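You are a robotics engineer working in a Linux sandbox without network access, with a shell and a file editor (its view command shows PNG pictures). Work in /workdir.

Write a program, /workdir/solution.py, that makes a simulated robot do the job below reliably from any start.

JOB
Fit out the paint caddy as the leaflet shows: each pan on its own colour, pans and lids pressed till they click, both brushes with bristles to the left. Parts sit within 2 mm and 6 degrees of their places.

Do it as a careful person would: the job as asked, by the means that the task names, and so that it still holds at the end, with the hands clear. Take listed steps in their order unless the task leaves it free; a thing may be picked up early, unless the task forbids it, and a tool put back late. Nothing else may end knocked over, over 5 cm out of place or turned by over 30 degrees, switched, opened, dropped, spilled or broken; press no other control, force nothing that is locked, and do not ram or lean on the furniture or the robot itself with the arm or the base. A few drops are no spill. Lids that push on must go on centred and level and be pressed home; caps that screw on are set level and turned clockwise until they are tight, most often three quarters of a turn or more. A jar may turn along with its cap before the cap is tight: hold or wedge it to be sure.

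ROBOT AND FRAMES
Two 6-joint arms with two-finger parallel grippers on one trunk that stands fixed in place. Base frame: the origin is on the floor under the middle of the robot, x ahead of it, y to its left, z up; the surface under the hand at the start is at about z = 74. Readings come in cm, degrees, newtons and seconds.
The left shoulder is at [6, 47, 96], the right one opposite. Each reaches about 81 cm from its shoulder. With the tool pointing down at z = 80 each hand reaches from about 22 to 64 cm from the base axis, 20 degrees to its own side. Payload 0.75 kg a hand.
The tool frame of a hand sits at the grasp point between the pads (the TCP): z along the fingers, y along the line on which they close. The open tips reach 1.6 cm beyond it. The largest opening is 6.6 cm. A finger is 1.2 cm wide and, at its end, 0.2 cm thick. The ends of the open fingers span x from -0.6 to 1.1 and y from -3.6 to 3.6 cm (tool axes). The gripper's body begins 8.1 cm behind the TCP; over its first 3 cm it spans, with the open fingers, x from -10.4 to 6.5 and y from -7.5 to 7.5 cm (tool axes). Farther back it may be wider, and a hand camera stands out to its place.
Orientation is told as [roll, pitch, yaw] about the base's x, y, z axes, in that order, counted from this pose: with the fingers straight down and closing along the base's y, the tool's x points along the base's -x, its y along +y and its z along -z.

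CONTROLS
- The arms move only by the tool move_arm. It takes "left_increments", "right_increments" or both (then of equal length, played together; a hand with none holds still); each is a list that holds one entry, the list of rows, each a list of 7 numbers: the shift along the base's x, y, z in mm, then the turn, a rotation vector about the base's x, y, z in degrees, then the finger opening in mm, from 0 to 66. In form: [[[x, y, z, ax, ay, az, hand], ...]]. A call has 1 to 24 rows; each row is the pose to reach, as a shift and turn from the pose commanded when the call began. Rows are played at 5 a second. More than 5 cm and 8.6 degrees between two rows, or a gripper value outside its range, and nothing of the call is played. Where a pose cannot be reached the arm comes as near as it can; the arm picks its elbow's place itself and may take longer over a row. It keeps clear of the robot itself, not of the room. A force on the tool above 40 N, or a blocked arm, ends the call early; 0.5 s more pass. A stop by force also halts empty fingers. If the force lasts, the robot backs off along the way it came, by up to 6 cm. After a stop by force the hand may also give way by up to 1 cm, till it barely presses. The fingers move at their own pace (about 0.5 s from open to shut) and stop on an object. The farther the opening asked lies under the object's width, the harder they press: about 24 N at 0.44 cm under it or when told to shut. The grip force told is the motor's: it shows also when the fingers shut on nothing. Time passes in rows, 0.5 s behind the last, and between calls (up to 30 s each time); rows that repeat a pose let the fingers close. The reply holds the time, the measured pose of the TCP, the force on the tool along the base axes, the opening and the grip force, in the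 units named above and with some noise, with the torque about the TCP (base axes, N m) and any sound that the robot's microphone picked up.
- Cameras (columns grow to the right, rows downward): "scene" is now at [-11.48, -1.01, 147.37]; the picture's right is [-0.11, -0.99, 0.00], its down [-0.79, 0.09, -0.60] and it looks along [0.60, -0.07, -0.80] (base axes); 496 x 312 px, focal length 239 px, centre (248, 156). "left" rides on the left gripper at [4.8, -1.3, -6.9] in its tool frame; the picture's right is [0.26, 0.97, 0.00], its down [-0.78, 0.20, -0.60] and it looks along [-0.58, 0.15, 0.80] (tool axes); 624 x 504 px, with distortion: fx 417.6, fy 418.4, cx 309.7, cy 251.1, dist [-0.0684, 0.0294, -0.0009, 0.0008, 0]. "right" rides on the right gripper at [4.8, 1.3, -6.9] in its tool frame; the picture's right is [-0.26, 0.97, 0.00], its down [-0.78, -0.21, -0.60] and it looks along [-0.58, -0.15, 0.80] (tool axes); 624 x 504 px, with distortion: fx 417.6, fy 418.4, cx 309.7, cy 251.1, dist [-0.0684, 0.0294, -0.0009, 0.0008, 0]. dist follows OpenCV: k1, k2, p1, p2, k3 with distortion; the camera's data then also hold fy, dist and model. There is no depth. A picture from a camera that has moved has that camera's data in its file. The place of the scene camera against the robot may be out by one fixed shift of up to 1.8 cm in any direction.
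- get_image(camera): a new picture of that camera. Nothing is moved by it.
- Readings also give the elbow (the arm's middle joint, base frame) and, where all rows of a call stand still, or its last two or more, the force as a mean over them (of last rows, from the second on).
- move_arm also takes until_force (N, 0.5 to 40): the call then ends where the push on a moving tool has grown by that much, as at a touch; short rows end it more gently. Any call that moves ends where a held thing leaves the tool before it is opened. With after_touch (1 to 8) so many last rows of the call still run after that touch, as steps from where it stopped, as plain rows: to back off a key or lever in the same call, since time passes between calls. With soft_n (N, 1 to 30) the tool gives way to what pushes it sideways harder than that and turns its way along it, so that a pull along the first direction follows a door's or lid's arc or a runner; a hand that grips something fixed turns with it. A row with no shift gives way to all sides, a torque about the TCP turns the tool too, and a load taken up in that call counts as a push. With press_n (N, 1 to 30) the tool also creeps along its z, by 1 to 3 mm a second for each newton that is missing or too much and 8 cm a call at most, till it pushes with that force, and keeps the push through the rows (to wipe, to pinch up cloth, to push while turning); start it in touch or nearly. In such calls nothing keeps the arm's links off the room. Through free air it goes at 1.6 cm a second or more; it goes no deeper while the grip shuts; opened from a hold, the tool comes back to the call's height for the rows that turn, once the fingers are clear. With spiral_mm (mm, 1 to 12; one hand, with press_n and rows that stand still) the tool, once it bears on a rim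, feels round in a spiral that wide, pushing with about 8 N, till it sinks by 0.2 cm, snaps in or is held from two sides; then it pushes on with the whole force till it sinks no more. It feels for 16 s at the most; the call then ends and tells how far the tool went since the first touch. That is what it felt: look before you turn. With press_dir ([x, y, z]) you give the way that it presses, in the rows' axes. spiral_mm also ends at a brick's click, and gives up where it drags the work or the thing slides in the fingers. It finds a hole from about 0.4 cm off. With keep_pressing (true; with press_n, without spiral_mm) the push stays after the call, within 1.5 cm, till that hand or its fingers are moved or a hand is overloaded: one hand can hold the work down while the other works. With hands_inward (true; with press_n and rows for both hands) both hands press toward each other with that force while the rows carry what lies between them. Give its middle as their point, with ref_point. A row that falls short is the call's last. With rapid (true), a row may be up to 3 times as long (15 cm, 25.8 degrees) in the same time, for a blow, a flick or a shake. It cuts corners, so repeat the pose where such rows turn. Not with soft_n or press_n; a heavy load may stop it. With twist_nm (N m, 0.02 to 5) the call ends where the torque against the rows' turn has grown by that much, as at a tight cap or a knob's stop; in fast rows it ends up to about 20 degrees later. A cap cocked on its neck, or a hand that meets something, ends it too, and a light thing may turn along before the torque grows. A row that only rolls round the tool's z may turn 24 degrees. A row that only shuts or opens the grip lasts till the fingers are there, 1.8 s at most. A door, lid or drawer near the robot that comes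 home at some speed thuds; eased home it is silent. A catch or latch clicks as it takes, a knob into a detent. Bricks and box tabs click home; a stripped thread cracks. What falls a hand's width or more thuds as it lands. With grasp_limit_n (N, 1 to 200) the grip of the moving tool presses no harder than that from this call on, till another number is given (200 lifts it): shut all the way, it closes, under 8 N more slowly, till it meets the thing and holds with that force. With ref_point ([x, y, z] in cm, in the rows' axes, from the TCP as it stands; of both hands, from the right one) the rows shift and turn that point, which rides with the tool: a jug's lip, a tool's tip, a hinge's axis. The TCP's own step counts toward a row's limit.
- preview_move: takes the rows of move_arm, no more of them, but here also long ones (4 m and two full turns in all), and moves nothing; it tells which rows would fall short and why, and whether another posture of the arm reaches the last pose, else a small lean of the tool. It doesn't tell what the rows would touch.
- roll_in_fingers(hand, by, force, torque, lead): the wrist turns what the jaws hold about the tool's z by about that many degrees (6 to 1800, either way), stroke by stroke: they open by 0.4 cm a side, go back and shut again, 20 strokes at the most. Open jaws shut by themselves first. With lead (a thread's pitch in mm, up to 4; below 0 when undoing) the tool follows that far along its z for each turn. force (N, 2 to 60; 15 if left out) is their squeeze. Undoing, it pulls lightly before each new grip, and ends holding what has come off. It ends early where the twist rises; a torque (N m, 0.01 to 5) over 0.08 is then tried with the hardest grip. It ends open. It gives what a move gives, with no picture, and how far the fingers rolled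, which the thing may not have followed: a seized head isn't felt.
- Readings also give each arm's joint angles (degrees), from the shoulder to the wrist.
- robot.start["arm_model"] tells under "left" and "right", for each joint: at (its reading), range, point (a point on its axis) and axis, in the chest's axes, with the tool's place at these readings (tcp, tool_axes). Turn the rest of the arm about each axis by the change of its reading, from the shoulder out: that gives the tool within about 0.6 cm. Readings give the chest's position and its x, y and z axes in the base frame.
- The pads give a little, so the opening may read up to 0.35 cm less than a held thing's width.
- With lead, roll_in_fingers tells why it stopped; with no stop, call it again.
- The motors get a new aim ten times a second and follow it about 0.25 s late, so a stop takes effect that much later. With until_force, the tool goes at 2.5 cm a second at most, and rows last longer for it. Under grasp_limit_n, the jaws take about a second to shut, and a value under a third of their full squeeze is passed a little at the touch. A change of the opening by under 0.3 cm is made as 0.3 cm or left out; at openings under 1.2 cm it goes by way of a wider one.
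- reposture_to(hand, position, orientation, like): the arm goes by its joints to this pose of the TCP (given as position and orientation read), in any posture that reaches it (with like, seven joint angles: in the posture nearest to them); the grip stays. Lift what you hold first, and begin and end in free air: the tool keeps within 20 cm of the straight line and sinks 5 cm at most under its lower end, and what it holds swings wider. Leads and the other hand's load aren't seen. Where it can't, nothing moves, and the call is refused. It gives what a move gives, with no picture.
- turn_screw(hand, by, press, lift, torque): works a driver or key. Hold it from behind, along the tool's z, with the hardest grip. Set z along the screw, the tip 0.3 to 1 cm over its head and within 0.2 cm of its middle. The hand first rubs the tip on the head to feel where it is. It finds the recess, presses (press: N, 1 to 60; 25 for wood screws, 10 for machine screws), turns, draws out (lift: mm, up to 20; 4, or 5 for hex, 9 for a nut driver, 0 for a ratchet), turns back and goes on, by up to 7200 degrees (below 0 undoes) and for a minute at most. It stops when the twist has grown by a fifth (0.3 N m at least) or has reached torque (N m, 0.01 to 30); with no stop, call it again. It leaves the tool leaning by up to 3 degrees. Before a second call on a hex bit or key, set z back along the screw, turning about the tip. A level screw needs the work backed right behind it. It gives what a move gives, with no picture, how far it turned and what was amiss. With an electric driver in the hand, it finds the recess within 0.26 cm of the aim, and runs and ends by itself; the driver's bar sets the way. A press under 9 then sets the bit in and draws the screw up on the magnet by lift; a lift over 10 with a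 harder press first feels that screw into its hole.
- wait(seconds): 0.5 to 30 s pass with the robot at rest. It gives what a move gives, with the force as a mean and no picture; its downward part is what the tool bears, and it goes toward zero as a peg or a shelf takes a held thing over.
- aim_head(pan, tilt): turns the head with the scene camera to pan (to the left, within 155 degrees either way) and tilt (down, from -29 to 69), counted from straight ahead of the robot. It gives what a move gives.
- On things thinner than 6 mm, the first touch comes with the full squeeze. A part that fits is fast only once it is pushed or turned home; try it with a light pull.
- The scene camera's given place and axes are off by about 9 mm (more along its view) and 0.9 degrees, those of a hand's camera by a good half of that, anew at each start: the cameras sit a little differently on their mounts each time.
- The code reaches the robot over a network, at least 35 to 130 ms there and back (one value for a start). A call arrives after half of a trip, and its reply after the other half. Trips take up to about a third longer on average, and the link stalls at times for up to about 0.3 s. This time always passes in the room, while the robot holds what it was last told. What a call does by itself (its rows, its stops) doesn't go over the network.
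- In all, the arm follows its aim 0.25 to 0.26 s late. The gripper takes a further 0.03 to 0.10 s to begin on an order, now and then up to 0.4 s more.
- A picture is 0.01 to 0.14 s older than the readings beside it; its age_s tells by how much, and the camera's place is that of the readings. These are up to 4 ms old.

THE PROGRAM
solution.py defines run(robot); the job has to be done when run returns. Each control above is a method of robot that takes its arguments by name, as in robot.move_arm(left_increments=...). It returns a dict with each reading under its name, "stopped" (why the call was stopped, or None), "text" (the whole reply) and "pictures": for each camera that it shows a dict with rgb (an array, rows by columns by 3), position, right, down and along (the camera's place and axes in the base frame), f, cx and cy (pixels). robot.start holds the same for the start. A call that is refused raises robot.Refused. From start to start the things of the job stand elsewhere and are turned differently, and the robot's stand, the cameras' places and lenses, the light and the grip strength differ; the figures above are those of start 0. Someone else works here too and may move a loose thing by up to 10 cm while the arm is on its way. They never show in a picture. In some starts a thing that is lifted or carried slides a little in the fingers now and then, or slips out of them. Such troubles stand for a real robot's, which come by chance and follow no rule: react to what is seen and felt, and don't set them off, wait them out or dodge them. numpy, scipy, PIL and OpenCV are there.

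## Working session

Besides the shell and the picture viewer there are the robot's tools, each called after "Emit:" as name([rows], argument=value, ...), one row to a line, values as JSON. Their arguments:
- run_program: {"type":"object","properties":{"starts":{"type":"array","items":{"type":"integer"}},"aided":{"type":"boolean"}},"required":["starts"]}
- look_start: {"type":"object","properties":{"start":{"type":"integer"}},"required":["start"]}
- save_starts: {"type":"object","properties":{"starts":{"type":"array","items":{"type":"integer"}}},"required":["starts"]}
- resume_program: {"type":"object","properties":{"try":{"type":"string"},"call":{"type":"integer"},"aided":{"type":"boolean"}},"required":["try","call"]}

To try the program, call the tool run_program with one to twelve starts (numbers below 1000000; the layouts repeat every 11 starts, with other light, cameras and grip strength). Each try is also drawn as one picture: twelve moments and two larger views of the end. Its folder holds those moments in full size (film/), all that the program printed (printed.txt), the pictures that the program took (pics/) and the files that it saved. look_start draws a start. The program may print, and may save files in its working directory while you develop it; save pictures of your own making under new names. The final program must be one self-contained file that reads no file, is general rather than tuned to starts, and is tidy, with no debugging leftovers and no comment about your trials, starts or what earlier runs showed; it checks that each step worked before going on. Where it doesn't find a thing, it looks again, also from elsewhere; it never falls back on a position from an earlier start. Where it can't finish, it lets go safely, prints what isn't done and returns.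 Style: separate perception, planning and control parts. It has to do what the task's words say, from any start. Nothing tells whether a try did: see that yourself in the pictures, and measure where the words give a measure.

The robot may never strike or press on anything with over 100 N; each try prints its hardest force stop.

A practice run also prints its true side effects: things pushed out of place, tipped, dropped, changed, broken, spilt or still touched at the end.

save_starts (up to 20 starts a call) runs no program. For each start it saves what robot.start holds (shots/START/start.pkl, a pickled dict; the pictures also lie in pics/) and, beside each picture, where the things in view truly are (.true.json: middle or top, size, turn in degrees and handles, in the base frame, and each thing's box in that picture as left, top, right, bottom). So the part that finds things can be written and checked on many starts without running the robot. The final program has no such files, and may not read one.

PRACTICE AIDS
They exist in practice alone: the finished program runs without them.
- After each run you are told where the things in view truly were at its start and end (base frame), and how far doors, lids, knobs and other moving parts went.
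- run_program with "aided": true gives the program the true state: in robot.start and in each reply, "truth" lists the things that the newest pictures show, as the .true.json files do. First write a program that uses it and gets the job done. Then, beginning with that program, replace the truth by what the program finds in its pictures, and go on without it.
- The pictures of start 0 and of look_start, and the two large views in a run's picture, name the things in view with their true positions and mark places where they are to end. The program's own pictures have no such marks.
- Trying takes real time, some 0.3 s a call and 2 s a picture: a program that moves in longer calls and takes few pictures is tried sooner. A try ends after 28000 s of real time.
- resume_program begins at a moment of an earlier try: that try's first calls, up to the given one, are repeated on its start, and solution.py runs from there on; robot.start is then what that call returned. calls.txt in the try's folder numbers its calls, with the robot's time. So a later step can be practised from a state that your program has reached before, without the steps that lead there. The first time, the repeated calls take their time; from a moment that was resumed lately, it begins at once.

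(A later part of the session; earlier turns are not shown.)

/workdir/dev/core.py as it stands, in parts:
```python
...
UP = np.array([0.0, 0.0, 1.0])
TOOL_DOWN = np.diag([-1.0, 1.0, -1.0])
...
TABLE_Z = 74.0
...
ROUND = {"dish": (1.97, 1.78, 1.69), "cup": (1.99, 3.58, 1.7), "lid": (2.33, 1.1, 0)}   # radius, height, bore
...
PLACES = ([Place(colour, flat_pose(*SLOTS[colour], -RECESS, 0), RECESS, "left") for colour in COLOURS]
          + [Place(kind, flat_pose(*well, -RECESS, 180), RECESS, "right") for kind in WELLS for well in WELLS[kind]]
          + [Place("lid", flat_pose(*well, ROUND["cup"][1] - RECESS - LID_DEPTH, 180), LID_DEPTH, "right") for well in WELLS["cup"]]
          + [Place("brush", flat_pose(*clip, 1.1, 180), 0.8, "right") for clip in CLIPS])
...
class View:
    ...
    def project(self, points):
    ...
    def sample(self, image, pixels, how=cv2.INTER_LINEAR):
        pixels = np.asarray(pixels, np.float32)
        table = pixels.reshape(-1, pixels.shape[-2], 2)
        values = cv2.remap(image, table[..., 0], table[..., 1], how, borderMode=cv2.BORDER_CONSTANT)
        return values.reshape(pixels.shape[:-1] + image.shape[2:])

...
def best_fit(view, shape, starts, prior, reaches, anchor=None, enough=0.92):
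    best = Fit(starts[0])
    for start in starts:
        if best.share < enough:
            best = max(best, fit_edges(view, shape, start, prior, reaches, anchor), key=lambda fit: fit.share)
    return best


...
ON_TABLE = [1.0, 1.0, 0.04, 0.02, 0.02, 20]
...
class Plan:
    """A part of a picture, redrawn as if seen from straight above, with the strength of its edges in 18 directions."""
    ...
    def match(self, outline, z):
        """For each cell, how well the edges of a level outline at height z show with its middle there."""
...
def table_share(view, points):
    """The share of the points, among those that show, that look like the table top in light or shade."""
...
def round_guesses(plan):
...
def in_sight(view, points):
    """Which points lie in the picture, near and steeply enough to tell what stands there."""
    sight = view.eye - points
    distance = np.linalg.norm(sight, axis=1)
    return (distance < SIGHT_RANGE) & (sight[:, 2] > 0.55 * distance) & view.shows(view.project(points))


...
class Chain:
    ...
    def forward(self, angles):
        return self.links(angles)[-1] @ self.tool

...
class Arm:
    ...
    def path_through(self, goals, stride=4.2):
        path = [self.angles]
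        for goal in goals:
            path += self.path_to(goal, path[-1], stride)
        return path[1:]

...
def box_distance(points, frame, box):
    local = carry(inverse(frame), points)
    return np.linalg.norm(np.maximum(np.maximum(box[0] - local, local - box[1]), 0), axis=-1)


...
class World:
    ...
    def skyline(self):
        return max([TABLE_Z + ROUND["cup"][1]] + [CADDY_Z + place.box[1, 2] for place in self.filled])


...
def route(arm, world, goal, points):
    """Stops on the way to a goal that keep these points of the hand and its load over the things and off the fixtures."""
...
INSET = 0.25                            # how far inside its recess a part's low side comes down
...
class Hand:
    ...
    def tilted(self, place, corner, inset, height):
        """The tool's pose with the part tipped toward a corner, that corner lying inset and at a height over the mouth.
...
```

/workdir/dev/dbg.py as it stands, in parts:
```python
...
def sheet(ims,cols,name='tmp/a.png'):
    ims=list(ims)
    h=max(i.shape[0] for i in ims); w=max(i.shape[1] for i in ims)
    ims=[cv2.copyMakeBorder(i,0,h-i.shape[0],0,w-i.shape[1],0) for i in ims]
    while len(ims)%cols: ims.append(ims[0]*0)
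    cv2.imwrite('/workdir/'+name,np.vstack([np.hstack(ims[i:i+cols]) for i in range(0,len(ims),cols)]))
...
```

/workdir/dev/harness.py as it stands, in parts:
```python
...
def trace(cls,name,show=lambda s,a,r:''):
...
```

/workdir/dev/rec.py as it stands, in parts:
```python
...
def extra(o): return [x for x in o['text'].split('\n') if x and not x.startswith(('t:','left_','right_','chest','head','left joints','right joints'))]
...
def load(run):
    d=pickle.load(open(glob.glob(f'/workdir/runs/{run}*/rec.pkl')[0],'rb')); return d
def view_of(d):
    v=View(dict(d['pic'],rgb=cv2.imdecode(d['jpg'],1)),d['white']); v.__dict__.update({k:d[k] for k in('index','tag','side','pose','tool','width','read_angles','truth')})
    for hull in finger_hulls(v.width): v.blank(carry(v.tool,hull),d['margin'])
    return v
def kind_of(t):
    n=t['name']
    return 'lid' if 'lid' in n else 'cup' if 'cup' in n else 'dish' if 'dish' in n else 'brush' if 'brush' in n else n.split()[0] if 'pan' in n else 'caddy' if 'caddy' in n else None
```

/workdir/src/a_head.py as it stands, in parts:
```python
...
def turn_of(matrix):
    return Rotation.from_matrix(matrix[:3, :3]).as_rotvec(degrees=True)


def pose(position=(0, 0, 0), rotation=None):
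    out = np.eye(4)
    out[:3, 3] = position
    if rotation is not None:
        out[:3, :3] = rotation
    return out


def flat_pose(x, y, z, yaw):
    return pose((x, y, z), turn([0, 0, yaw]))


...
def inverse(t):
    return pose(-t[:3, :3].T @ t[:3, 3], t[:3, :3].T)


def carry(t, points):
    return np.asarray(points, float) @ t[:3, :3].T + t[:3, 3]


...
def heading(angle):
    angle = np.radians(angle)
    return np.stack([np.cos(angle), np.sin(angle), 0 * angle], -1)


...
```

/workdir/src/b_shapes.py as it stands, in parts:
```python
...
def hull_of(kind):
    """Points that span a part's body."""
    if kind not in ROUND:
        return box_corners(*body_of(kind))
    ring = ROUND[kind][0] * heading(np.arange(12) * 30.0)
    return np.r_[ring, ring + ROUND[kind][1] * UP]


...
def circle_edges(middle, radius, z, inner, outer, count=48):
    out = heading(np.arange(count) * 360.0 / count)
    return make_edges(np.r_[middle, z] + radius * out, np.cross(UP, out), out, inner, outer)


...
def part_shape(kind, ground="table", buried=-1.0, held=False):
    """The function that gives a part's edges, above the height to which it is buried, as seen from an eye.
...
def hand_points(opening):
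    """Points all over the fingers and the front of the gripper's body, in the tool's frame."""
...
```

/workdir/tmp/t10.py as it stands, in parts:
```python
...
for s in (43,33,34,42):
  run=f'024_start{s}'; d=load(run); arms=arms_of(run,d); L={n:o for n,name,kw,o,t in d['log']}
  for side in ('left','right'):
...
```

View /workdir/tmp/a.png

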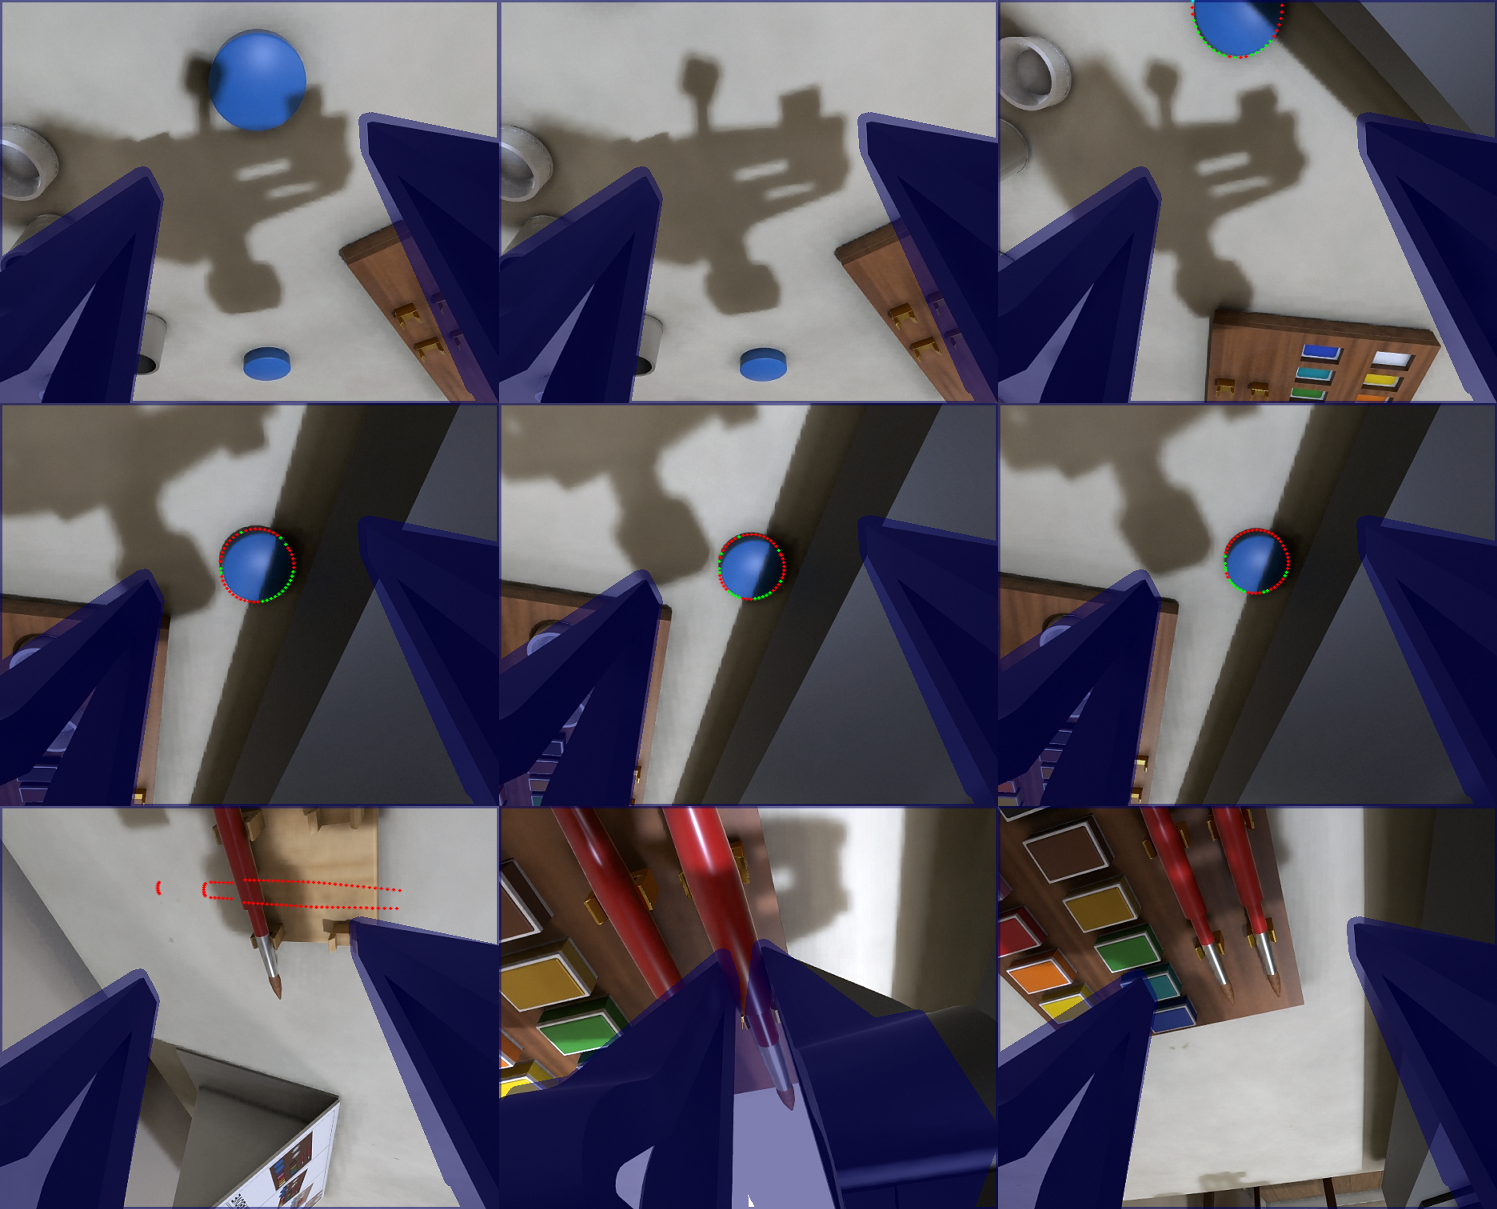

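```bash
cd /workdir && cat > tmp/u2.py <<'E'
import sys; sys.path.insert(0,'dev')
from rec import *; from dbg import *
d=load('024_start36')
V={v['index']:v for v in d['views']}
ims=[]
for i in sorted(V):
    if i<86 or i>700: continue
    v=view_of(V[i]); G=flat_pose(20.6,-18.1,74,0)
    if not in_sight(v,G[None,:3,3])[0]: continue
    plan=Plan(v,(17,-22),(24,-14))
    radius,height,_=ROUND['lid']
    sc=plan.match(circle_edges((0,0),radius,0,'lid',None,36),TABLE_Z+height).max()
    gs=[g for k,g in round_guesses(plan) if k=='lid']
    ring = G[:3,3] + np.concatenate([heading(np.arange(24) * 15.0) * r for r in (3.3, 4.0)])
    f=best_fit(v,part_shape('lid'),[gs[0] if gs else G],ON_TABLE,(5,3,3,2))
    print(i,V[i]['tag'],'d%.0f'%np.linalg.norm(v.eye-G[:3,3]),'sc %.2f'%sc,len(gs),'table %.2f'%table_share(v,ring+UP),'share %.2f'%f.share,f.pose[:2,3])
    if i in (442,): 
        px=v.project(ring+UP); print(np.c_[v.sample(v.smooth,px)].round(0)[:24].tolist())
E
python tmp/u2.py; grep -v "stops so far" runs/024_start36/trace.txt | sed -n '255,330p' | cut -c1-250
```

```text
86 inspect d21 sc 0.49 1 table 1.00 share 0.48 [ 20.47 -18.09]
440 close_look d18 sc 0.92 1 table 1.00 share 0.56 [ 20.52 -18.15]
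442 inspect d22 sc 0.93 1 table 0.94 share 0.42 [ 20.53 -18.2 ]
[[133.0, 131.0, 126.0], [82.0, 75.0, 65.0], [76.0, 69.0, 58.0], [117.0, 113.0, 107.0], [166.0, 167.0, 168.0], [161.0, 161.0, 161.0], [113.0, 111.0, 107.0], [54.0, 48.0, 38.0], [46.0, 41.0, 31.0], [42.0, 38.0, 28.0], [36.0, 32.0, 23.0], [27.0, 23.0, 15.0], [22.0, 18.0, 11.0], [21.0, 17.0, 10.0], [23.0, 18.0, 10.0], [22.0, 18.0, 10.0], [24.0, 20.0, 12.0], [36.0, 31.0, 23.0], [116.0, 116.0, 116.0], [148.0, 150.0, 152.0], [157.0, 160.0, 162.0], [159.0, 161.0, 163.0], [163.0, 164.0, 166.0], [166.0, 167.0, 168.0]]
466 survey d41 sc 0.87 1 table 0.85 share 0.50 [ 20.65 -18.14]
468 survey d40 sc 0.86 1 table 0.92 share 0.38 [ 20.52 -18.09]
484 survey d44 sc 0.89 2 table 1.00 share 0.39 [ 20.48 -18.01]
488 survey d45 sc 0.87 1 table 0.92 share 0.44 [ 20.58 -17.94]
504 survey d40 sc 0.87 1 table 0.96 share 0.57 [ 20.62 -18.13]
515 survey d53 sc 0.73 1 table 0.54 share 0.75 [ 20.35 -18.52]
527 close_look d18 sc 0.88 1 table 1.00 share 0.54 [ 20.57 -18.13]
529 inspect d25 sc 0.90 1 table 0.94 share 0.38 [ 20.49 -18.1 ]
531 survey d45 sc 0.85 1 table 0.85 share 0.46 [ 20.55 -18.03]
551 survey d44 sc 0.44 0 table 1.00 share 0.77 [ 20.7  -18.06]
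553 survey d48 sc 0.87 1 table 0.85 share 0.48 [ 20.61 -17.92]
559 survey d45 sc 0.64 2 table 1.00 share 0.67 [ 20.55 -18.07]
561 survey d39 sc 0.88 1 table 1.00 share 0.34 [ 20.51 -18.03]
563 survey d45 sc 0.83 1 table 0.79 share 0.54 [ 20.66 -18.21]
610 survey d53 sc 0.87 1 table 1.00 share 0.52 [ 20.62 -17.86]
616 survey d41 sc 0.56 1 table 1.00 share 0.59 [ 20.84 -18.08]
622 survey d47 sc 0.89 1 table 0.98 share 0.57 [ 20.5  -18.07]
624 survey d47 sc 0.91 1 table 1.00 share 0.38 [ 20.53 -17.88]
637 survey d42 sc 0.86 1 table 0.98 share 0.57 [ 20.53 -17.97]
639 survey d47 sc 0.84 1 table 1.00 share 0.71 [ 20.59 -17.93]
643 survey d46 sc 0.91 1 table 1.00 share 0.36 [ 20.36 -17.99]
656 close_look d18 sc 0.92 1 table 1.00 share 0.60 [ 20.54 -18.15]
658 inspect d26 sc 0.91 1 table 0.94 share 0.38 [ 20.5  -18.08]
660 survey d41 sc 0.87 1 table 0.88 share 0.43 [ 20.52 -18.05]
688 survey d46 sc 0.84 1 table 0.88 share 0.48 [ 20.48 -18.09]
[794] inspect [ 21. -18.] -> []
[794] close_look lid(20.7,-17.8) s0.71 d58 -> None
[810] survey right 4 parts; off [('cup', 1)]
[812] inspect [ 24. -52.] -> []
[817] inspect [ 20. -18.] -> []
[817] close_look lid(20.4,-18.0) s0.74 d43 -> None
[831] survey right 2 parts; off [('lid', -1)]
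[847] survey right 2 parts; off [('lid', -1)]
[863] survey right 2 parts; off [('lid', -1)]
[880] survey left 2 parts; off [('lid', -1)]
[894] survey left 2 parts; off [('lid', -1)]
[914] survey right 2 parts; off [('lid', -1)]
[914] fill TROUBLE no lid could be taken
[914] CHECKPOINT done17 914
[916] close_look brush(68.0,-14.5) s0.90 d44 -> brush(68.0,-14.4) s0.84 d18
[920] take brush w0.99 lean 36 skew 0.0 off [0.13 0.   0.02]
[920] CHECKPOINT held18 920
[922] watch caddy (33.76,2.82,75.77,-87.3) s0.84 n167 rel [0.12 0.31 0.87 0.56 0.52 0.49] T[(78.0, 90)]
[928] press 5.0 False F[-0.5, -3.0, 5.9] rel [-0.18 -0.   -0.24  0.33  0.26  0.05]
[929] watch caddy (33.82,2.84,75.79,-87.4) s0.80 n132 rel [-0.21  0.07 -1.06  0.41  0.32  0.13] T[(76.1, 90)]
[929] enter brush [0. 0.] True sunk 1.06
[930] true_up rel [-0.04 -0.   -0.15  0.11 -0.15  0.17]
[934] watch caddy (33.83,2.88,75.81,-87.2) s0.77 n332
[934] find_in brush sits=False [-0.26 -0.    0.   -0.    0.    0.21] s0.75 T[([28.5, 8.2, 76.9], [76.1, 77.7], 90, -177.0)] [([33.4, 3.0], -87.0)]
[938] take brush w0.99 lean 30 skew 0.0 off [0.05 0.   0.08]
[938] CHECKPOINT held18 938
[940] watch caddy (33.83,2.85,75.81,-87.3) s0.83 n181 rel [0.08 0.15 1.24 0.26 0.4  0.11] T[(78.2, 90)]
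[944] press 5.0 False F[1.1, 1.4, 6.3] rel [-0.08  0.01 -0.1   0.2   0.13 -0.03]
[945] watch caddy (33.84,2.87,75.81,-87.4) s0.78 n138 rel [-0.11  0.03 -0.9   0.21  0.14  0.08] T[(76.1, 90)]
[945] enter brush [0. 0.] True sunk 0.90
[947] true_up rel [-0.01  0.03  0.04  0.19 -0.06  0.08]
[951] watch caddy (33.81,2.89,75.83,-87.3) s0.78 n336
[951] find_in brush sits=True [-0.04  0.04  0.   -0.    0.    0.33] s0.75 T[([28.4, 8.4, 76.9], [76.1, 77.7], 90, -177.0)] [([33.4, 3.0], -87.0)]
[951] fill brush DONE
[951] CHECKPOINT done18 951
[955] inspect [ 72. -17.] -> ['brush(71.9,-16.7) s0.94 d27']
[955] close_look brush(72.1,-16.8) s0.91 d53 -> brush(71.9,-16.7) s0.94 d27
[960] take brush w1.0 lean 44 skew 0.0 off [ 0.04  0.   -0.  ]
[960] CHECKPOINT held19 960
[962] watch caddy (33.80,2.80,75.83,-87.4) s0.70 n128 rel [-0.17  0.36  0.77  0.38  1.04  0.42] T[(78.0, 90)]
[968] press 5.0 False F[-3.0, -8.2, 6.0] rel [-0.18  0.01 -0.26  0.13  0.5   0.17]
[969] watch caddy (33.84,2.83,75.81,-87.4) s0.60 n100 rel [-0.21  0.05 -1.04  0.17  0.52  0.16] T[(76.1, 90), (76.1, 90)]
[969] enter brush [0. 0.] True sunk 1.04
[974] true_up rel [ 0.15 -0.12  0.35 -0.82 -0.4   0.05]
[978] watch caddy (33.80,2.83,75.88,-87.4) s0.68 n305
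[978] find_in brush sits=False [ 0.91 -0.08  0.   -0.    0.    0.19] s0.62 T[([25.5, 8.3, 76.9], [76.1, 77.7], 90, -177.0)] [([33.4, 3.0], -87.0)]
[981] take brush w0.99 lean 34 skew 0.0 off [0.   0.   0.07]
[981] CHECKPOINT held19 981
[983] watch caddy (33.83,2.81,75.83,-87.4) s0.77 n143 rel [ 0.11  0.1   1.41 -0.08 -0.24  0.4 ] T[(78.2, 90)]
[988] press 5.0 False F[-1.1, -2.5, 5.0] rel [-0.05  0.03  0.06 -0.17  0.1   0.21]
[989] watch caddy (33.81,2.83,75.82,-87.4) s0.58 n105 rel [-0.07  0.01 -0.73 -0.11  0.13  0.27] T[(76.1, 90), (76.1, 90)]
[989] enter brush [0. 0.] True sunk 0.73
[991] true_up rel [-0.03 -0.04  0.07 -0.27  0.14 -0.04]
[995] watch caddy (33.79,2.83,75.86,-87.4) s0.70 n287
[995] find_in brush sits=False [-1.   -0.01 -0.   -0.    0.    0.14] s0.56 T[([25.5, 7.4, 76.9], [76.1, 77.7], 90, -177.0)] [([33.4, 3.0], -87.0)]
[998] take brush w0.99 lean 34 skew 0.0 off [-0.02  0.    0.11]
[998] CHECKPOINT held19 998
[1000] watch caddy (33.81,2.85,75.82,-87.4) s0.72 n140 rel [-0.32  0.35  0.98  0.51  0.55  0.12] T[(77.9, 90)]
[1005] press 5.0 False F[-4.2, -7.9, 7.0] rel [-0.1  -0.03 -0.01  0.21  0.3  -0.07]
[1006] watch caddy (33.83,2.83,75.81,-87.4) s0.60 n104 rel [-0.08 -0.01 -0.8   0.23  0.3  -0.06] T[(76.1, 90), (76.1, 90)]
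[1006] enter brush [0. 0.] True sunk 0.80
[1008] true_up rel [-0.04 -0.04  0.    0.15  0.31 -0.01]
[1012] watch caddy (33.84,2.83,75.86,-87.4) s0.71 n286
[1012] find_in brush sits=False [-0.24 -0.02  0.   -0.    0.   -0.1 ] s0.62 T[([28.4, 8.4, 76.9], [76.1, 77.7], 90, -177.0), ([25.5, 8.3, 76.9], [76.1, 77.7], 90, -177.0)] [([33.4, 3.0], -87.0)]
[1016] take brush w0.99 lean 34 skew 0.0 off [ 0.06  0.   -0.04]
[1016] CHECKPOINT held19 1016
[1018] watch caddy (33.83,2.85,75.83,-87.3) s0.72 n148 rel [-0.26 -0.    1.15  0.07  0.36  0.02] T[(78.1, 90)]
[1024] press 5.0 False F[-1.2, -2.7, 8.3] rel [-0.16 -0.01 -0.03  0.19  0.18  0.1 ]
[1025] watch caddy (33.83,2.82,75.81,-87.3) s0.61 n102 rel [-0.12 -0.02 -0.81  0.22  0.2   0.1 ] T[(76.1, 90), (76.1, 90)]
[1025] enter brush [0. 0.] True sunk 0.81
[1029] true_up rel [-0.04 -0.    0.02  0.29 -0.01 -0.15]
[1033] watch caddy (33.81,2.84,75.85,-87.4) s0.72 n280
[1033] find_in brush sits=False [ 0.16  0.02  0.    0.    0.   -0.08] s0.69 T[([25.4, 8.5, 76.9], [76.1, 77.7], 90, -177.0)] [([33.4, 3.0], -87.0)]
[1037] take brush w0.99 lean 34 skew 0.0 off [ 0.02  0.   -0.05]
[1037] fill TROUBLE the brush does not sit in its place
[1051] survey right 0 parts; off [('lid', -1), ('brush', -1)]
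```

```bash
cd /workdir && cat > tmp/u3.py <<'E'
import sys; sys.path.insert(0,'dev')
from rec import *; from dbg import *
run,k=sys.argv[1],int(sys.argv[2])
d=load(run)
n,job=pickle.load(open(f'runs/{run}/ck_held{k}.pkl','rb'))
hand=job.hands['right']; arm=hand.arm; w=job.world
print(n,'held',hand.held[:3,3],turn_of(hand.held[:3,:3]@TOOL_DOWN), 'caddy',w.caddy[:3,3], 'skyline',w.skyline())
place=PLACES[k]
goal=hand.tilted(place,np.zeros(2),INSET,1.3)
pts=np.r_[hand_points(arm.opening),carry(hand.held,hull_of('brush'))]
stops=route(arm,w,goal,pts)
print([s[:3,3] for s in stops])
for a in arm.path_through(stops):
    T=arm.chain.forward(a); B=T@hand.held
    ends=carry(B,[(-7.5,0,0),(7.5,0,0)])
    dist=min(box_distance(carry(B,np.linspace((-7.5,0,0),(7.5,0,0),20)),w.caddy,p.box).min()-0.55 for p in w.filled if p.kind in('lid','cup'))
    dh=min(box_distance(carry(T,hand_points(arm.opening)),w.caddy,p.box).min() for p in w.filled if p.kind in('lid','cup'))
    print(T[:3,3],ends[:,2],'%.1f %.1f'%(dist,dh))
for e in d['log']:
    if n<e[0]<n+4: print(e[0],e[1],len(e[2].get('right_increments',[[]])[0]),e[3].get('right_position'),e[3].get('right_wrist_force'),extra(e[3]))
E
python tmp/u3.py 024_start37 19; python tmp/u3.py 024_start39 19
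```

```text
516 held [0.17 0.   1.43] [-0. 30. -0.] caddy [33.95  2.63 75.81] skyline 79.25999999999999
[array([ 71.33, -20.21,  82.08]), array([26.38,  7.66, 82.15]), array([26.38,  7.66, 80.35])]
[ 71.33 -20.21  78.24] [77.21 77.19] 30.3 16.3
[ 71.33 -20.21  80.8 ] [79.77 79.76] 30.2 17.4
[ 71.33 -20.21  82.08] [81.06 81.03] 30.3 18.0
[ 69.6  -19.14  82.09] [80.95 81.11] 28.4 16.9
[ 66.15 -17.    82.09] [80.77 81.25] 24.7 14.6
[ 62.69 -14.85  82.1 ] [80.61 81.36] 21.1 12.2
[ 59.23 -12.71  82.1 ] [80.49 81.44] 17.4 9.8
[ 55.77 -10.56  82.11] [80.4  81.49] 13.8 7.5
[52.31 -8.42 82.11] [80.34 81.51] 10.3 5.8
[48.86 -6.27 82.12] [80.31 81.5 ] 6.7 5.0
[45.4  -4.13 82.12] [80.31 81.47] 3.2 3.4
[41.94 -1.99 82.12] [80.35 81.41] 0.5 1.0
[38.48  0.16 82.13] [80.41 81.32] 0.6 1.9
[35.02  2.3  82.13] [80.5 81.2] 1.9 3.7
[31.56  4.45 82.14] [80.62 81.06] 5.3 5.5
[28.11  6.59 82.14] [80.76 80.9 ] 8.8 6.9
[26.38  7.66 82.15] [80.84 80.81] 10.7 7.5
[26.38  7.66 80.35] [79.04 79.01] 10.6 6.0
517 move_arm 19 [24.82, 7.82, 78.81] [-2.0, -5.5, 4.2] []
518 get_image 0 None None ['taken']
519 move_arm 5 [25.49, 9.08, 78.88] [-3.5, -9.1, 2.9] []
578 held [0.13 0.   1.21] [-0. 15. -0.] caddy [33.52  2.52 75.78] skyline 79.25999999999999
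[array([ 75.55, -27.52,  81.94]), array([25.46,  7.21, 82.04]), array([25.46,  7.21, 80.17])]
[ 75.55 -27.52  78.1 ] [77.2  77.26] 34.4 20.4
[ 75.55 -27.52  80.66] [79.76 79.82] 34.4 21.0
[ 75.55 -27.52  81.94] [81.04 81.1 ] 34.4 21.4
[ 73.88 -26.36  81.94] [80.9 81.2] 32.5 19.8
[ 70.54 -24.05  81.95] [80.66 81.39] 28.5 17.0
[ 67.2  -21.73  81.95] [80.45 81.54] 24.8 14.4
[ 63.86 -19.42  81.96] [80.28 81.66] 21.2 12.1
[ 60.52 -17.1   81.97] [80.13 81.76] 17.7 10.3
[ 57.18 -14.79  81.97] [80.03 81.82] 14.4 8.7
[ 53.84 -12.47  81.98] [79.96 81.85] 11.0 7.7
[ 50.5  -10.16  81.99] [79.93 81.84] 7.7 7.2
[47.17 -7.84 81.99] [79.94 81.8 ] 4.4 4.5
[43.83 -5.53 82.  ] [79.99 81.73] 1.3 1.9
[40.49 -3.21 82.01] [80.07 81.63] 0.3 0.9
[37.15 -0.9  82.01] [80.19 81.5 ] 0.4 0.9
[33.81  1.42 82.02] [80.34 81.34] 2.8 3.7
[30.47  3.73 82.03] [80.52 81.15] 5.9 7.4
[27.13  6.05 82.03] [80.73 80.93] 9.0 9.2
[25.46  7.21 82.04] [80.85 80.81] 10.7 9.7
[25.46  7.21 80.17] [78.98 78.95] 10.6 8.0
579 move_arm 21 [24.28, 7.62, 79.5] [-4.1, -10.5, 1.2] []
580 get_image 0 None None ['taken']
581 move_arm 4 [24.88, 7.84, 79.27] [0.5, 2.7, 2.9] []
```

```bash
cd /workdir && for s in 37 40 43; do echo == $s; grep -v "stops so far" runs/024_start$s/trace.txt | grep -B3 -A9 "left the tool" | cut -c1-260 | head -40; done
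```

```text
== 37
[70] take cup w3.8 lean 0 skew 0 off [-0.1   0.   -0.09]
[75] set_down cup(36.1,-22.4) s1.00 d60
[78] sight (55.33,6.70,75.80,-144.7) truth [([55.0, 6.6], -144.0)]
[84]    TEXT stopped in row 5 (left hand): the held thing left the tool; the commanded pose is now the measured one ['stopped in row 5 (left hand): the held thing left the tool; the commanded pose is now the measured one']
[87] drag TROUBLE the left arm was stopped in row 5 (left hand): the held thing left the tool; the commanded pose is now the measured one
[88] sight (34.29,1.40,75.80,-104.1) truth [([34.0, 1.2], -104.0)]
[90] sight (34.31,1.39,75.80,-104.1) truth [([34.0, 1.2], -104.0)]
[101] drag left got (33.59,2.08,75.80,-93.5)
[102] sight (33.31,2.03,75.80,-96.5) truth [([33.1, 1.9], -96.0)]
[104] sight (33.31,2.03,75.80,-96.5) truth [([33.1, 1.9], -96.0)]
[115] drag left got (33.61,2.16,75.80,-94.0)
[116] sight (33.53,2.24,75.80,-95.6) truth [([33.3, 2.1], -95.0)]
[118] sight (33.54,2.24,75.80,-95.6) truth [([33.3, 2.1], -95.0)]
[129] drag left got (34.17,2.39,75.80,-90.1)
== 40
[130] drag right got (37.06,2.20,75.80,-151.7)
[131] sight (36.88,2.51,75.80,-154.9) truth [([37.3, 2.5], -155.0)]
[134] sight (37.03,2.43,75.80,-154.7) truth [([37.3, 2.5], -155.0)]
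[140]    TEXT stopped in row 5 (left hand): the held thing left the tool; the commanded pose is now the measured one ['stopped in row 5 (left hand): the held thing left the tool; the commanded pose is now the measured one']
[143] drag TROUBLE the left arm was stopped in row 5 (left hand): the held thing left the tool; the commanded pose is now the measured one
[144] sight (34.71,1.56,75.80,-92.8) truth [([34.9, 1.6], -93.0)]
[144] CHECKPOINT home 144
[146] close_look white(53.1,33.0) s0.76 d46 -> white(53.1,33.0) s1.00 d18
[149] take white w3.1 lean 0 skew 0 off [-0.06  0.    0.07]
[149] CHECKPOINT held0 149
[152] watch caddy (34.70,1.58,75.82,-92.7) s0.94 n319 held [ 0.19 -0.08  2.24] [-0.2  0.8 -0. ] s0.98 rel [-0.17 -0.32  1.53 -3.18  5.76  0.04] T[(77.2, 6)]
[155]    TEXT None ['heard: snap']
[155] press 9.0 True F[-1.2, -0.6, 7.7] rel [-0.06 -0.03 -0.06 -0.12 -0.2  -0.06]
[155] enter white [1. 1.] True sunk 0.56
== 43
[95] take red w3.1 lean 15 skew 0 off [-0.04  0.    0.06]
[100] set_down red(49.5,33.0) s1.00 d60
[103] sight (51.89,-1.84,75.80,-1.8) truth [([51.3, -2.5], -2.0)]
[108]    TEXT stopped in row 4 (right hand): the held thing left the tool; the commanded pose is now the measured one ['stopped in row 4 (right hand): the held thing left the tool; the commanded pose is now the measured one']
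[111] drag TROUBLE the right arm was stopped in row 4 (right hand): the held thing left the tool; the commanded pose is now the measured one
[112] sight (37.63,2.09,75.80,-17.5) truth [([37.1, 1.5], -18.0)]
[115] sight (37.64,1.79,75.80,-17.2) truth [([37.1, 1.5], -18.0)]
[130] drag left got (33.76,2.18,75.80,-92.9)
[131] sight (34.18,2.20,75.80,-88.8) truth [([33.7, 2.0], -90.0)]
[131] CHECKPOINT home 131
[133] close_look white(53.2,49.1) s0.86 d46 -> white(53.2,48.9) s1.00 d16
[136] take white w3.1 lean 0 skew 0 off [ 0.02  0.   -0.08]
[136] CHECKPOINT held0 136
[138] watch caddy (34.20,2.23,75.77,-88.7) s0.97 n249 held [0.34 0.04 2.1 ] [-0.4  0.1  0.3] s1.00 rel [-0.44 -0.59  1.32 -3.21  5.33 -0.57] T[(76.9, 6)]
```

```bash
cd /workdir && grep -h "find_in brush" runs/0[12]*/trace.txt | cut -c1-200 | wc -l; cat > tmp/u4.py <<'E'
import sys; sys.path.insert(0,'dev')
from rec import *; from dbg import *
import re
ims=[]
for s in range(33,44):
    d=load(f'024_start{s}')
    V={v['index']:v for v in d['views']}
    prev=None
    for l in open(f'runs/024_start{s}/trace.txt'):
        if 'watch caddy' in l: prev=l
        if 'find_in brush' in l:
            i=int(l[1:l.index(']')]); v=V[i]
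            c=[t for t in v['truth'] if kind_of(t)=='caddy']
            m=re.search(r'caddy \((.*?)\)',prev).group(1); C=[float(x) for x in m.split(',')]
            fit=re.search(r'sits=\w+ \[(.*?)\] s([\d.]+)',l); x=float(fit.group(1).split()[0])
            if not c: continue
            c=c[0]; yaw=C[3] if abs(C[3]-c['yaw'])<.5 else c['yaw']+.5*np.sign(C[3]-c['yaw'])
            T=flat_pose(*c['centre'][:2],0,yaw)
            bs=[carry(inverse(T),t['centre'])[:2] for t in v['truth'] if kind_of(t)=='brush']
            print(s,i,'fit x %.2f s%s'%(x,fit.group(2)),'truth',[np.r_[-(b[0]+5.5),b[1]].round(2) for b in bs if abs(b[0])<10 and abs(b[1])<9], 'yaw',C[3],c['yaw'])
E
python tmp/u4.py; python - <<'E'
import json
for f in ['/workdir/shots/0/pics/000_scene.true.json']:
    import glob
    f=glob.glob('/workdir/shots/0/pics/*scene*true*')[0]
    for t in json.load(open(f)): 
        if isinstance(t,dict) and ('brush' in t['name'] or 'caddy' in t['name']): print(t)
E
```

```text
26
33 600 fit x -0.03 s0.74 truth [array([ 0.06, -4.65])] yaw -90.7 -90.0
33 622 fit x -0.05 s0.79 truth [array([ 0.06, -4.65]), array([ 0.03, -7.75])] yaw -90.7 -90.0
34 574 fit x -0.05 s0.76 truth [array([ 0.01, -4.65])] yaw -86.3 -86.0
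34 595 fit x -0.01 s0.78 truth [array([ 0.01, -4.65]), array([ 0.11, -7.65])] yaw -86.3 -86.0
35 515 fit x 0.08 s0.75 truth [array([ 0.29, -4.67])] yaw -87.7 -88.0
35 534 fit x 0.07 s0.75 truth [array([ 0.28, -4.68]), array([ 0.3 , -7.78])] yaw -87.8 -88.0
36 934 fit x -0.26 s0.75 truth [array([-0.07, -4.64])] yaw -87.2 -87.0
36 951 fit x -0.04 s0.75 truth [array([ 0.13, -4.74])] yaw -87.3 -87.0
36 978 fit x 0.91 s0.62 truth [array([ 0.12, -4.75]), array([ 0.15, -7.65])] yaw -87.4 -87.0
36 995 fit x -1.00 s0.56 truth [array([ 0.12, -4.75]), array([-0.75, -7.69])] yaw -87.4 -87.0
36 1012 fit x -0.24 s0.62 truth [array([ 0.12, -4.75]), array([ 0.15, -7.65])] yaw -87.4 -87.0
36 1033 fit x 0.16 s0.69 truth [array([ 0.12, -4.75]), array([ 0.36, -7.74])] yaw -87.4 -87.0
37 505 fit x -0.00 s0.77 truth [array([ 0.14, -4.67])] yaw -90.7 -91.0
37 530 fit x 0.03 s0.75 truth [array([ 0.15, -4.66]), array([ 0.22, -7.66])] yaw -90.6 -91.0
38 491 fit x -0.03 s0.76 truth [array([ 0.14, -4.75])] yaw -89.8 -89.0
38 514 fit x 0.06 s0.80 truth [array([ 0.14, -4.75]), array([ 0.27, -7.75])] yaw -89.9 -89.0
39 567 fit x -0.07 s0.80 truth [array([ 0.  , -4.66])] yaw -85.3 -85.0
39 590 fit x 0.01 s0.77 truth [array([-0.01, -4.67]), array([ 0.04, -7.78])] yaw -85.4 -85.0
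40 518 fit x 0.06 s0.75 truth [array([ 0.28, -4.59])] yaw -92.8 -93.0
40 538 fit x 0.07 s0.66 truth [array([ 0.27, -4.6 ]), array([ 0.22, -7.7 ])] yaw -92.9 -93.0
42 491 fit x 0.08 s0.77 truth [array([ 0.23, -4.56])] yaw -89.6 -90.0
42 514 fit x 0.18 s0.77 truth [array([ 0.22, -4.57]), array([ 0.44, -7.57])] yaw -89.7 -90.0
42 537 fit x -0.04 s0.71 truth [array([ 0.23, -4.56]), array([ 0.15, -7.56])] yaw -89.6 -90.0
43 1184 fit x 0.00 s0.76 truth [array([ 0.26, -4.58])] yaw -83.5 -84.0
43 1205 fit x -0.22 s0.72 truth [array([ 0.26, -4.58]), array([ 0.09, -7.52])] yaw -83.5 -84.0
43 1221 fit x -0.05 s0.74 truth [array([ 0.16, -4.59]), array([ 0.21, -7.7 ])] yaw -83.5 -84.0
```

```bash
cd /workdir && ls shots/0 shots/0/pics start0/pics; python - <<'E'
import json,glob
f=glob.glob('/workdir/shots/0/pics/*scene*true*')[0]
j=json.load(open(f)); print(type(j), list(j.keys()) if isinstance(j,dict) else len(j))
for t in (j['things'] if 'things' in j else j):
    if isinstance(t,dict): print(t)
E
ls runs/024_start34 runs/024_start34/film; ls runs/*.png 2>/dev/null | tail -3
```

```text
shots/0:
pics
start.pkl

shots/0/pics:
000_left.json
000_left.png
000_left.true.json
000_right.json
000_right.png
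000_right.true.json
000_scene.json
000_scene.png
000_scene.true.json

start0/pics:
000_left.json
000_left.png
000_right.json
000_right.png
000_scene.json
000_scene.png
<class 'dict'> ['time_s', 'things']
{'name': 'paint caddy', 'centre': [47.9, -3.4, 75.6], 'size': [31.2, 18.5, 3.2], 'yaw': -95.0, 'tilt': 0, 'foot_top_z': [74.0, 77.1], 'box': [194, 130, 280, 172]}
{'name': 'steel water cup', 'centre': [47.0, -39.5, 75.8], 'size': [4.0, 4.0, 3.6], 'yaw': -2.0, 'tilt': 0, 'foot_top_z': [74.0, 77.6], 'box': [323, 135, 335, 148]}
{'name': 'china mixing dish', 'centre': [48.0, -33.5, 74.9], 'size': [4.0, 4.0, 1.8], 'yaw': 165.0, 'tilt': 0, 'foot_top_z': [74.0, 75.8], 'box': [307, 137, 318, 148]}
{'name': 'pocket brush', 'centre': [70.2, -23.7, 76.0], 'size': [1.2, 1.2, 15.0], 'yaw': -178.0, 'tilt': 90, 'foot_top_z': [75.4, 76.6]}
{'name': 'steel water cup', 'centre': [48.1, -24.9, 75.8], 'size': [4.0, 4.0, 3.6], 'yaw': 90.0, 'tilt': 0, 'foot_top_z': [74.0, 77.6], 'box': [286, 136, 297, 150]}
{'name': 'china mixing dish', 'centre': [53.0, -48.3, 74.9], 'size': [4.0, 4.0, 1.8], 'yaw': 135.0, 'tilt': 0, 'foot_top_z': [74.0, 75.8], 'box': [339, 125, 350, 135]}
{'name': 'pocket brush', 'centre': [74.5, -23.5, 76.0], 'size': [1.2, 1.2, 15.0], 'yaw': -178.0, 'tilt': 90, 'foot_top_z': [75.4, 76.6]}
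{'name': 'white paint pan', 'centre': [46.8, 34.5, 74.8], 'size': [2.0, 3.2, 1.6], 'yaw': -165.0, 'tilt': 0, 'foot_top_z': [74.0, 75.5], 'box': [132, 157, 142, 166]}
{'name': 'yellow paint pan', 'centre': [34.7, 33.8, 74.8], 'size': [2.0, 3.2, 1.6], 'yaw': 124.0, 'tilt': 0, 'foot_top_z': [74.0, 75.5], 'box': [128, 184, 138, 195]}
{'name': 'orange paint pan', 'centre': [55.4, 21.3, 74.8], 'size': [2.0, 3.2, 1.6], 'yaw': -80.0, 'tilt': 0, 'foot_top_z': [74.0, 75.5], 'box': [171, 137, 177, 146]}
{'name': 'red paint pan', 'centre': [47.8, 18.9, 74.8], 'size': [2.0, 3.2, 1.6], 'yaw': 125.0, 'tilt': 0, 'foot_top_z': [74.0, 75.5], 'box': [174, 151, 184, 160]}
{'name': 'pink paint pan', 'centre': [48.4, 43.7, 74.8], 'size': [2.0, 3.2, 1.6], 'yaw': -109.0, 'tilt': 0, 'foot_top_z': [74.0, 75.5], 'box': [107, 156, 118, 165]}
{'name': 'purple paint pan', 'centre': [37.7, 25.8, 74.8], 'size': [2.0, 3.2, 1.6], 'yaw': 96.0, 'tilt': 0, 'foot_top_z': [74.0, 75.5], 'box': [154, 175, 161, 185]}
{'name': 'blue paint pan', 'centre': [63.0, 24.0, 74.8], 'size': [2.0, 3.2, 1.6], 'yaw': -102.0, 'tilt': 0, 'foot_top_z': [74.0, 75.5]}
{'name': 'teal paint pan', 'centre': [54.1, 37.1, 74.8], 'size': [2.0, 3.2, 1.6], 'yaw': 131.0, 'tilt': 0, 'foot_top_z': [74.0, 75.5], 'box': [128, 143, 138, 152]}
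{'name': 'green paint pan', 'centre': [40.9, 20.0, 74.8], 'size': [2.0, 3.2, 1.6], 'yaw': -86.0, 'tilt': 0, 'foot_top_z': [74.0, 75.5], 'box': [171, 166, 178, 176]}
runs/024_start34:
calls.txt
ck_done0.pkl
ck_done1.pkl
ck_done10.pkl
ck_done11.pkl
ck_done12.pkl
ck_done13.pkl
ck_done14.pkl
ck_done15.pkl
ck_done16.pkl
ck_done17.pkl
ck_done18.pkl
ck_done19.pkl
ck_done2.pkl
ck_done3.pkl
ck_done4.pkl
ck_done5.pkl
ck_done6.pkl
ck_done7.pkl
ck_done8.pkl
ck_done9.pkl
ck_held0.pkl
ck_held1.pkl
ck_held10.pkl
ck_held11.pkl
ck_held12.pkl
ck_held13.pkl
ck_held14.pkl
ck_held15.pkl
ck_held16.pkl
ck_held17.pkl
ck_held18.pkl
ck_held19.pkl
ck_held2.pkl
ck_held3.pkl
ck_held4.pkl
ck_held5.pkl
ck_held6.pkl
ck_held7.pkl
ck_held8.pkl
ck_held9.pkl
ck_home.pkl
ck_stock.pkl
film
film.png
pics
printed.txt
rec.pkl
solution.py
trace.txt

runs/024_start34/film:
00_0s.png
01_36s.png
02_77s.png
03_120s.png
04_169s.png
05_239s.png
06_297s.png
07_407s.png
08_563s.png
09_695s.png
10_817s.png
11_949s.png
```

View /workdir/runs/024_start34/film.png

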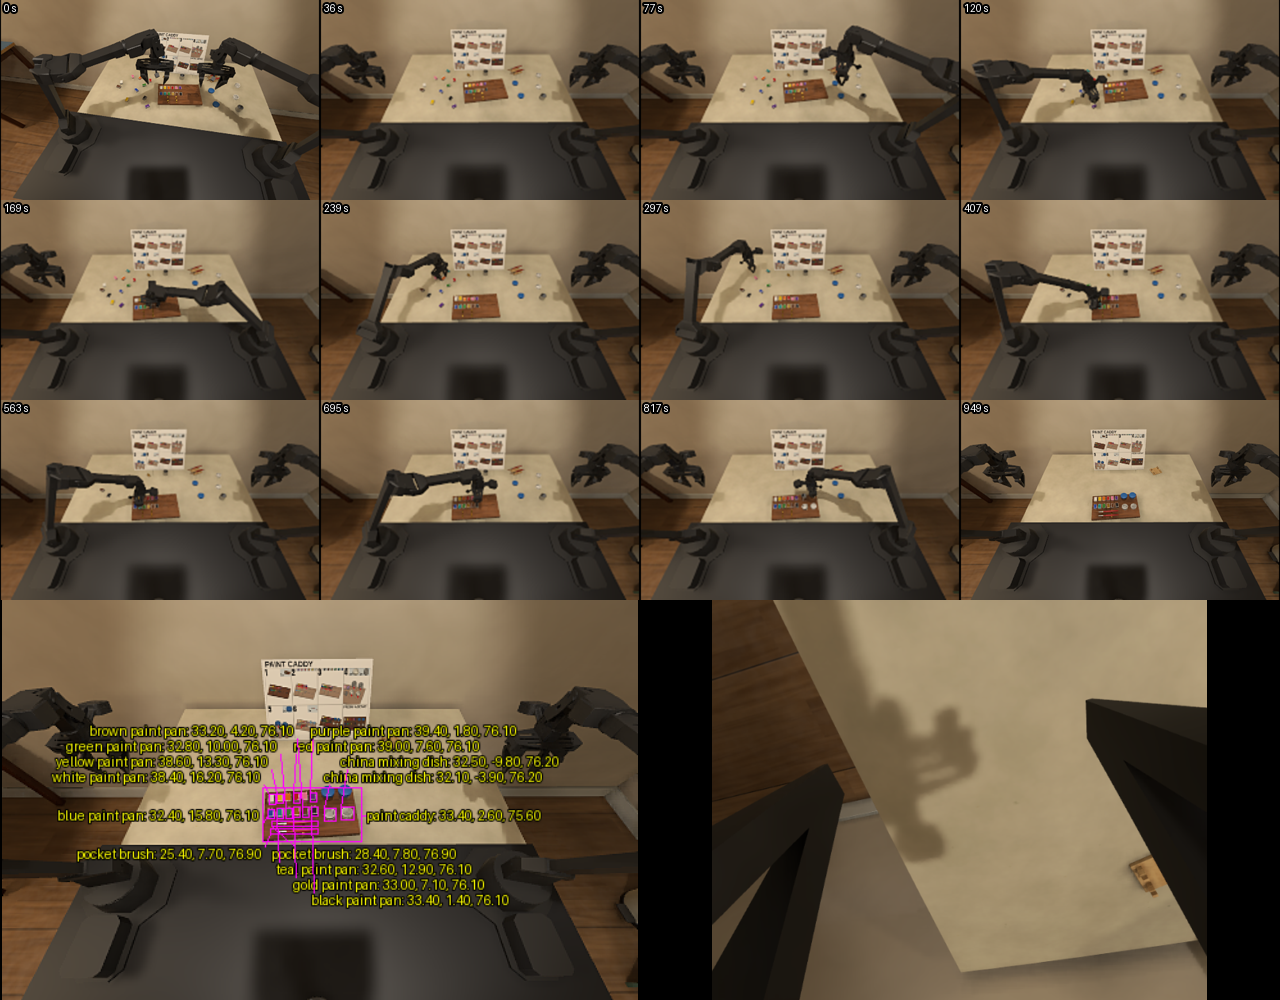

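```bash
cd /workdir && cat > tmp/u5.py <<'E'
import sys; sys.path.insert(0,'dev')
from rec import *; from dbg import *
for s in range(11):
    ts={}
    for f in glob.glob(f'shots/{s}/pics/*true*'):
        for t in json.load(open(f))['things']: ts[(t['name'],tuple(t['centre']))]=t
    print(s,[(t['name'],t['centre'],t['size'],t['yaw']) for t in ts.values() if 'brush' in t['name'] or 'rack' in t['name'] or 'rest' in t['name']])
d=load('024_start34'); print({t['name'] for t in d['known']})
V={v['index']:v for v in d['views']}
n,job=pickle.load(open('runs/024_start34/ck_done19.pkl','rb'))
v=view_of(V[595]); C=job.world.caddy
# orthographic redraw of brushes
xs=np.arange(-14.5,3.5,0.0125); ys=np.arange(-2.5,-9.5,-0.0125)
ims=[]
for z in (1.1,):
    P=np.stack(np.broadcast_arrays(xs[None],ys[:,None],z),-1)
    im=np.clip(v.sample(v.rgb,v.project(carry(C,P))),0,255).astype(np.uint8)[:,:,::-1].copy()
    for x in np.arange(-14,3.1,1): 
        c=int((x+14.5)/.0125); cv2.line(im,(c,0),(c,15),(0,255,0),1); cv2.putText(im,str(int(x)),(c-8,30),0,.45,(0,255,0))
    ims.append(im)
d2=load('024_start36'); V={v['index']:v for v in d2['views']}
n,job=pickle.load(open('runs/024_start36/ck_done18.pkl','rb')); C=job.world.caddy
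v=view_of(V[978]); im=np.clip(v.sample(v.rgb,v.project(carry(C,P))),0,255).astype(np.uint8)[:,:,::-1].copy(); ims.append(im)
sheet(ims,1)
E
python tmp/u5.py
```

```text
0 [('pocket brush', [70.2, -23.7, 76.0], [1.2, 1.2, 15.0], -178.0), ('pocket brush', [74.5, -23.5, 76.0], [1.2, 1.2, 15.0], -178.0)]
1 [('pocket brush', [66.8, -31.8, 76.0], [1.2, 1.2, 15.0], -158.0), ('pocket brush', [70.9, -30.0, 76.0], [1.2, 1.2, 15.0], -158.0)]
2 [('pocket brush', [63.7, -23.0, 76.0], [1.2, 1.2, 15.0], -168.0), ('pocket brush', [68.0, -22.0, 76.0], [1.2, 1.2, 15.0], -168.0)]
3 [('pocket brush', [67.6, -14.2, 76.0], [1.2, 1.2, 15.0], 149.0), ('pocket brush', [71.4, -16.4, 76.0], [1.2, 1.2, 15.0], 149.0)]
4 [('pocket brush', [67.5, -19.3, 76.0], [1.2, 1.2, 15.0], 174.0), ('pocket brush', [71.9, -19.7, 76.0], [1.2, 1.2, 15.0], 174.0)]
5 [('pocket brush', [66.4, -34.7, 76.0], [1.2, 1.2, 15.0], -176.0), ('pocket brush', [70.7, -34.3, 76.0], [1.2, 1.2, 15.0], -176.0)]
6 [('pocket brush', [72.0, -26.3, 76.0], [1.2, 1.2, 15.0], 177.0), ('pocket brush', [76.4, -26.5, 76.0], [1.2, 1.2, 15.0], 177.0)]
7 [('pocket brush', [61.1, -37.0, 76.0], [1.2, 1.2, 15.0], 176.0), ('pocket brush', [65.5, -37.2, 76.0], [1.2, 1.2, 15.0], 176.0)]
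8 [('pocket brush', [70.1, -30.9, 76.0], [1.2, 1.2, 15.0], -178.0), ('pocket brush', [74.5, -30.7, 76.0], [1.2, 1.2, 15.0], -178.0)]
9 [('pocket brush', [64.4, -33.0, 76.0], [1.2, 1.2, 15.0], 156.0), ('pocket brush', [68.5, -34.7, 76.0], [1.2, 1.2, 15.0], 156.0)]
10 [('pocket brush', [61.0, -35.0, 76.0], [1.2, 1.2, 15.0], -172.0), ('pocket brush', [65.3, -34.3, 76.0], [1.2, 1.2, 15.0], -172.0)]
{'paint caddy', 'teal paint pan', 'china mixing dish', 'yellow paint pan', 'red paint pan', 'water cup lid', 'black paint pan', 'orange paint pan', 'green paint pan', 'white paint pan', 'pink paint pan', 'brown paint pan', 'purple paint pan', 'blue paint pan', 'gold paint pan', 'steel water cup', 'pocket brush'}
```

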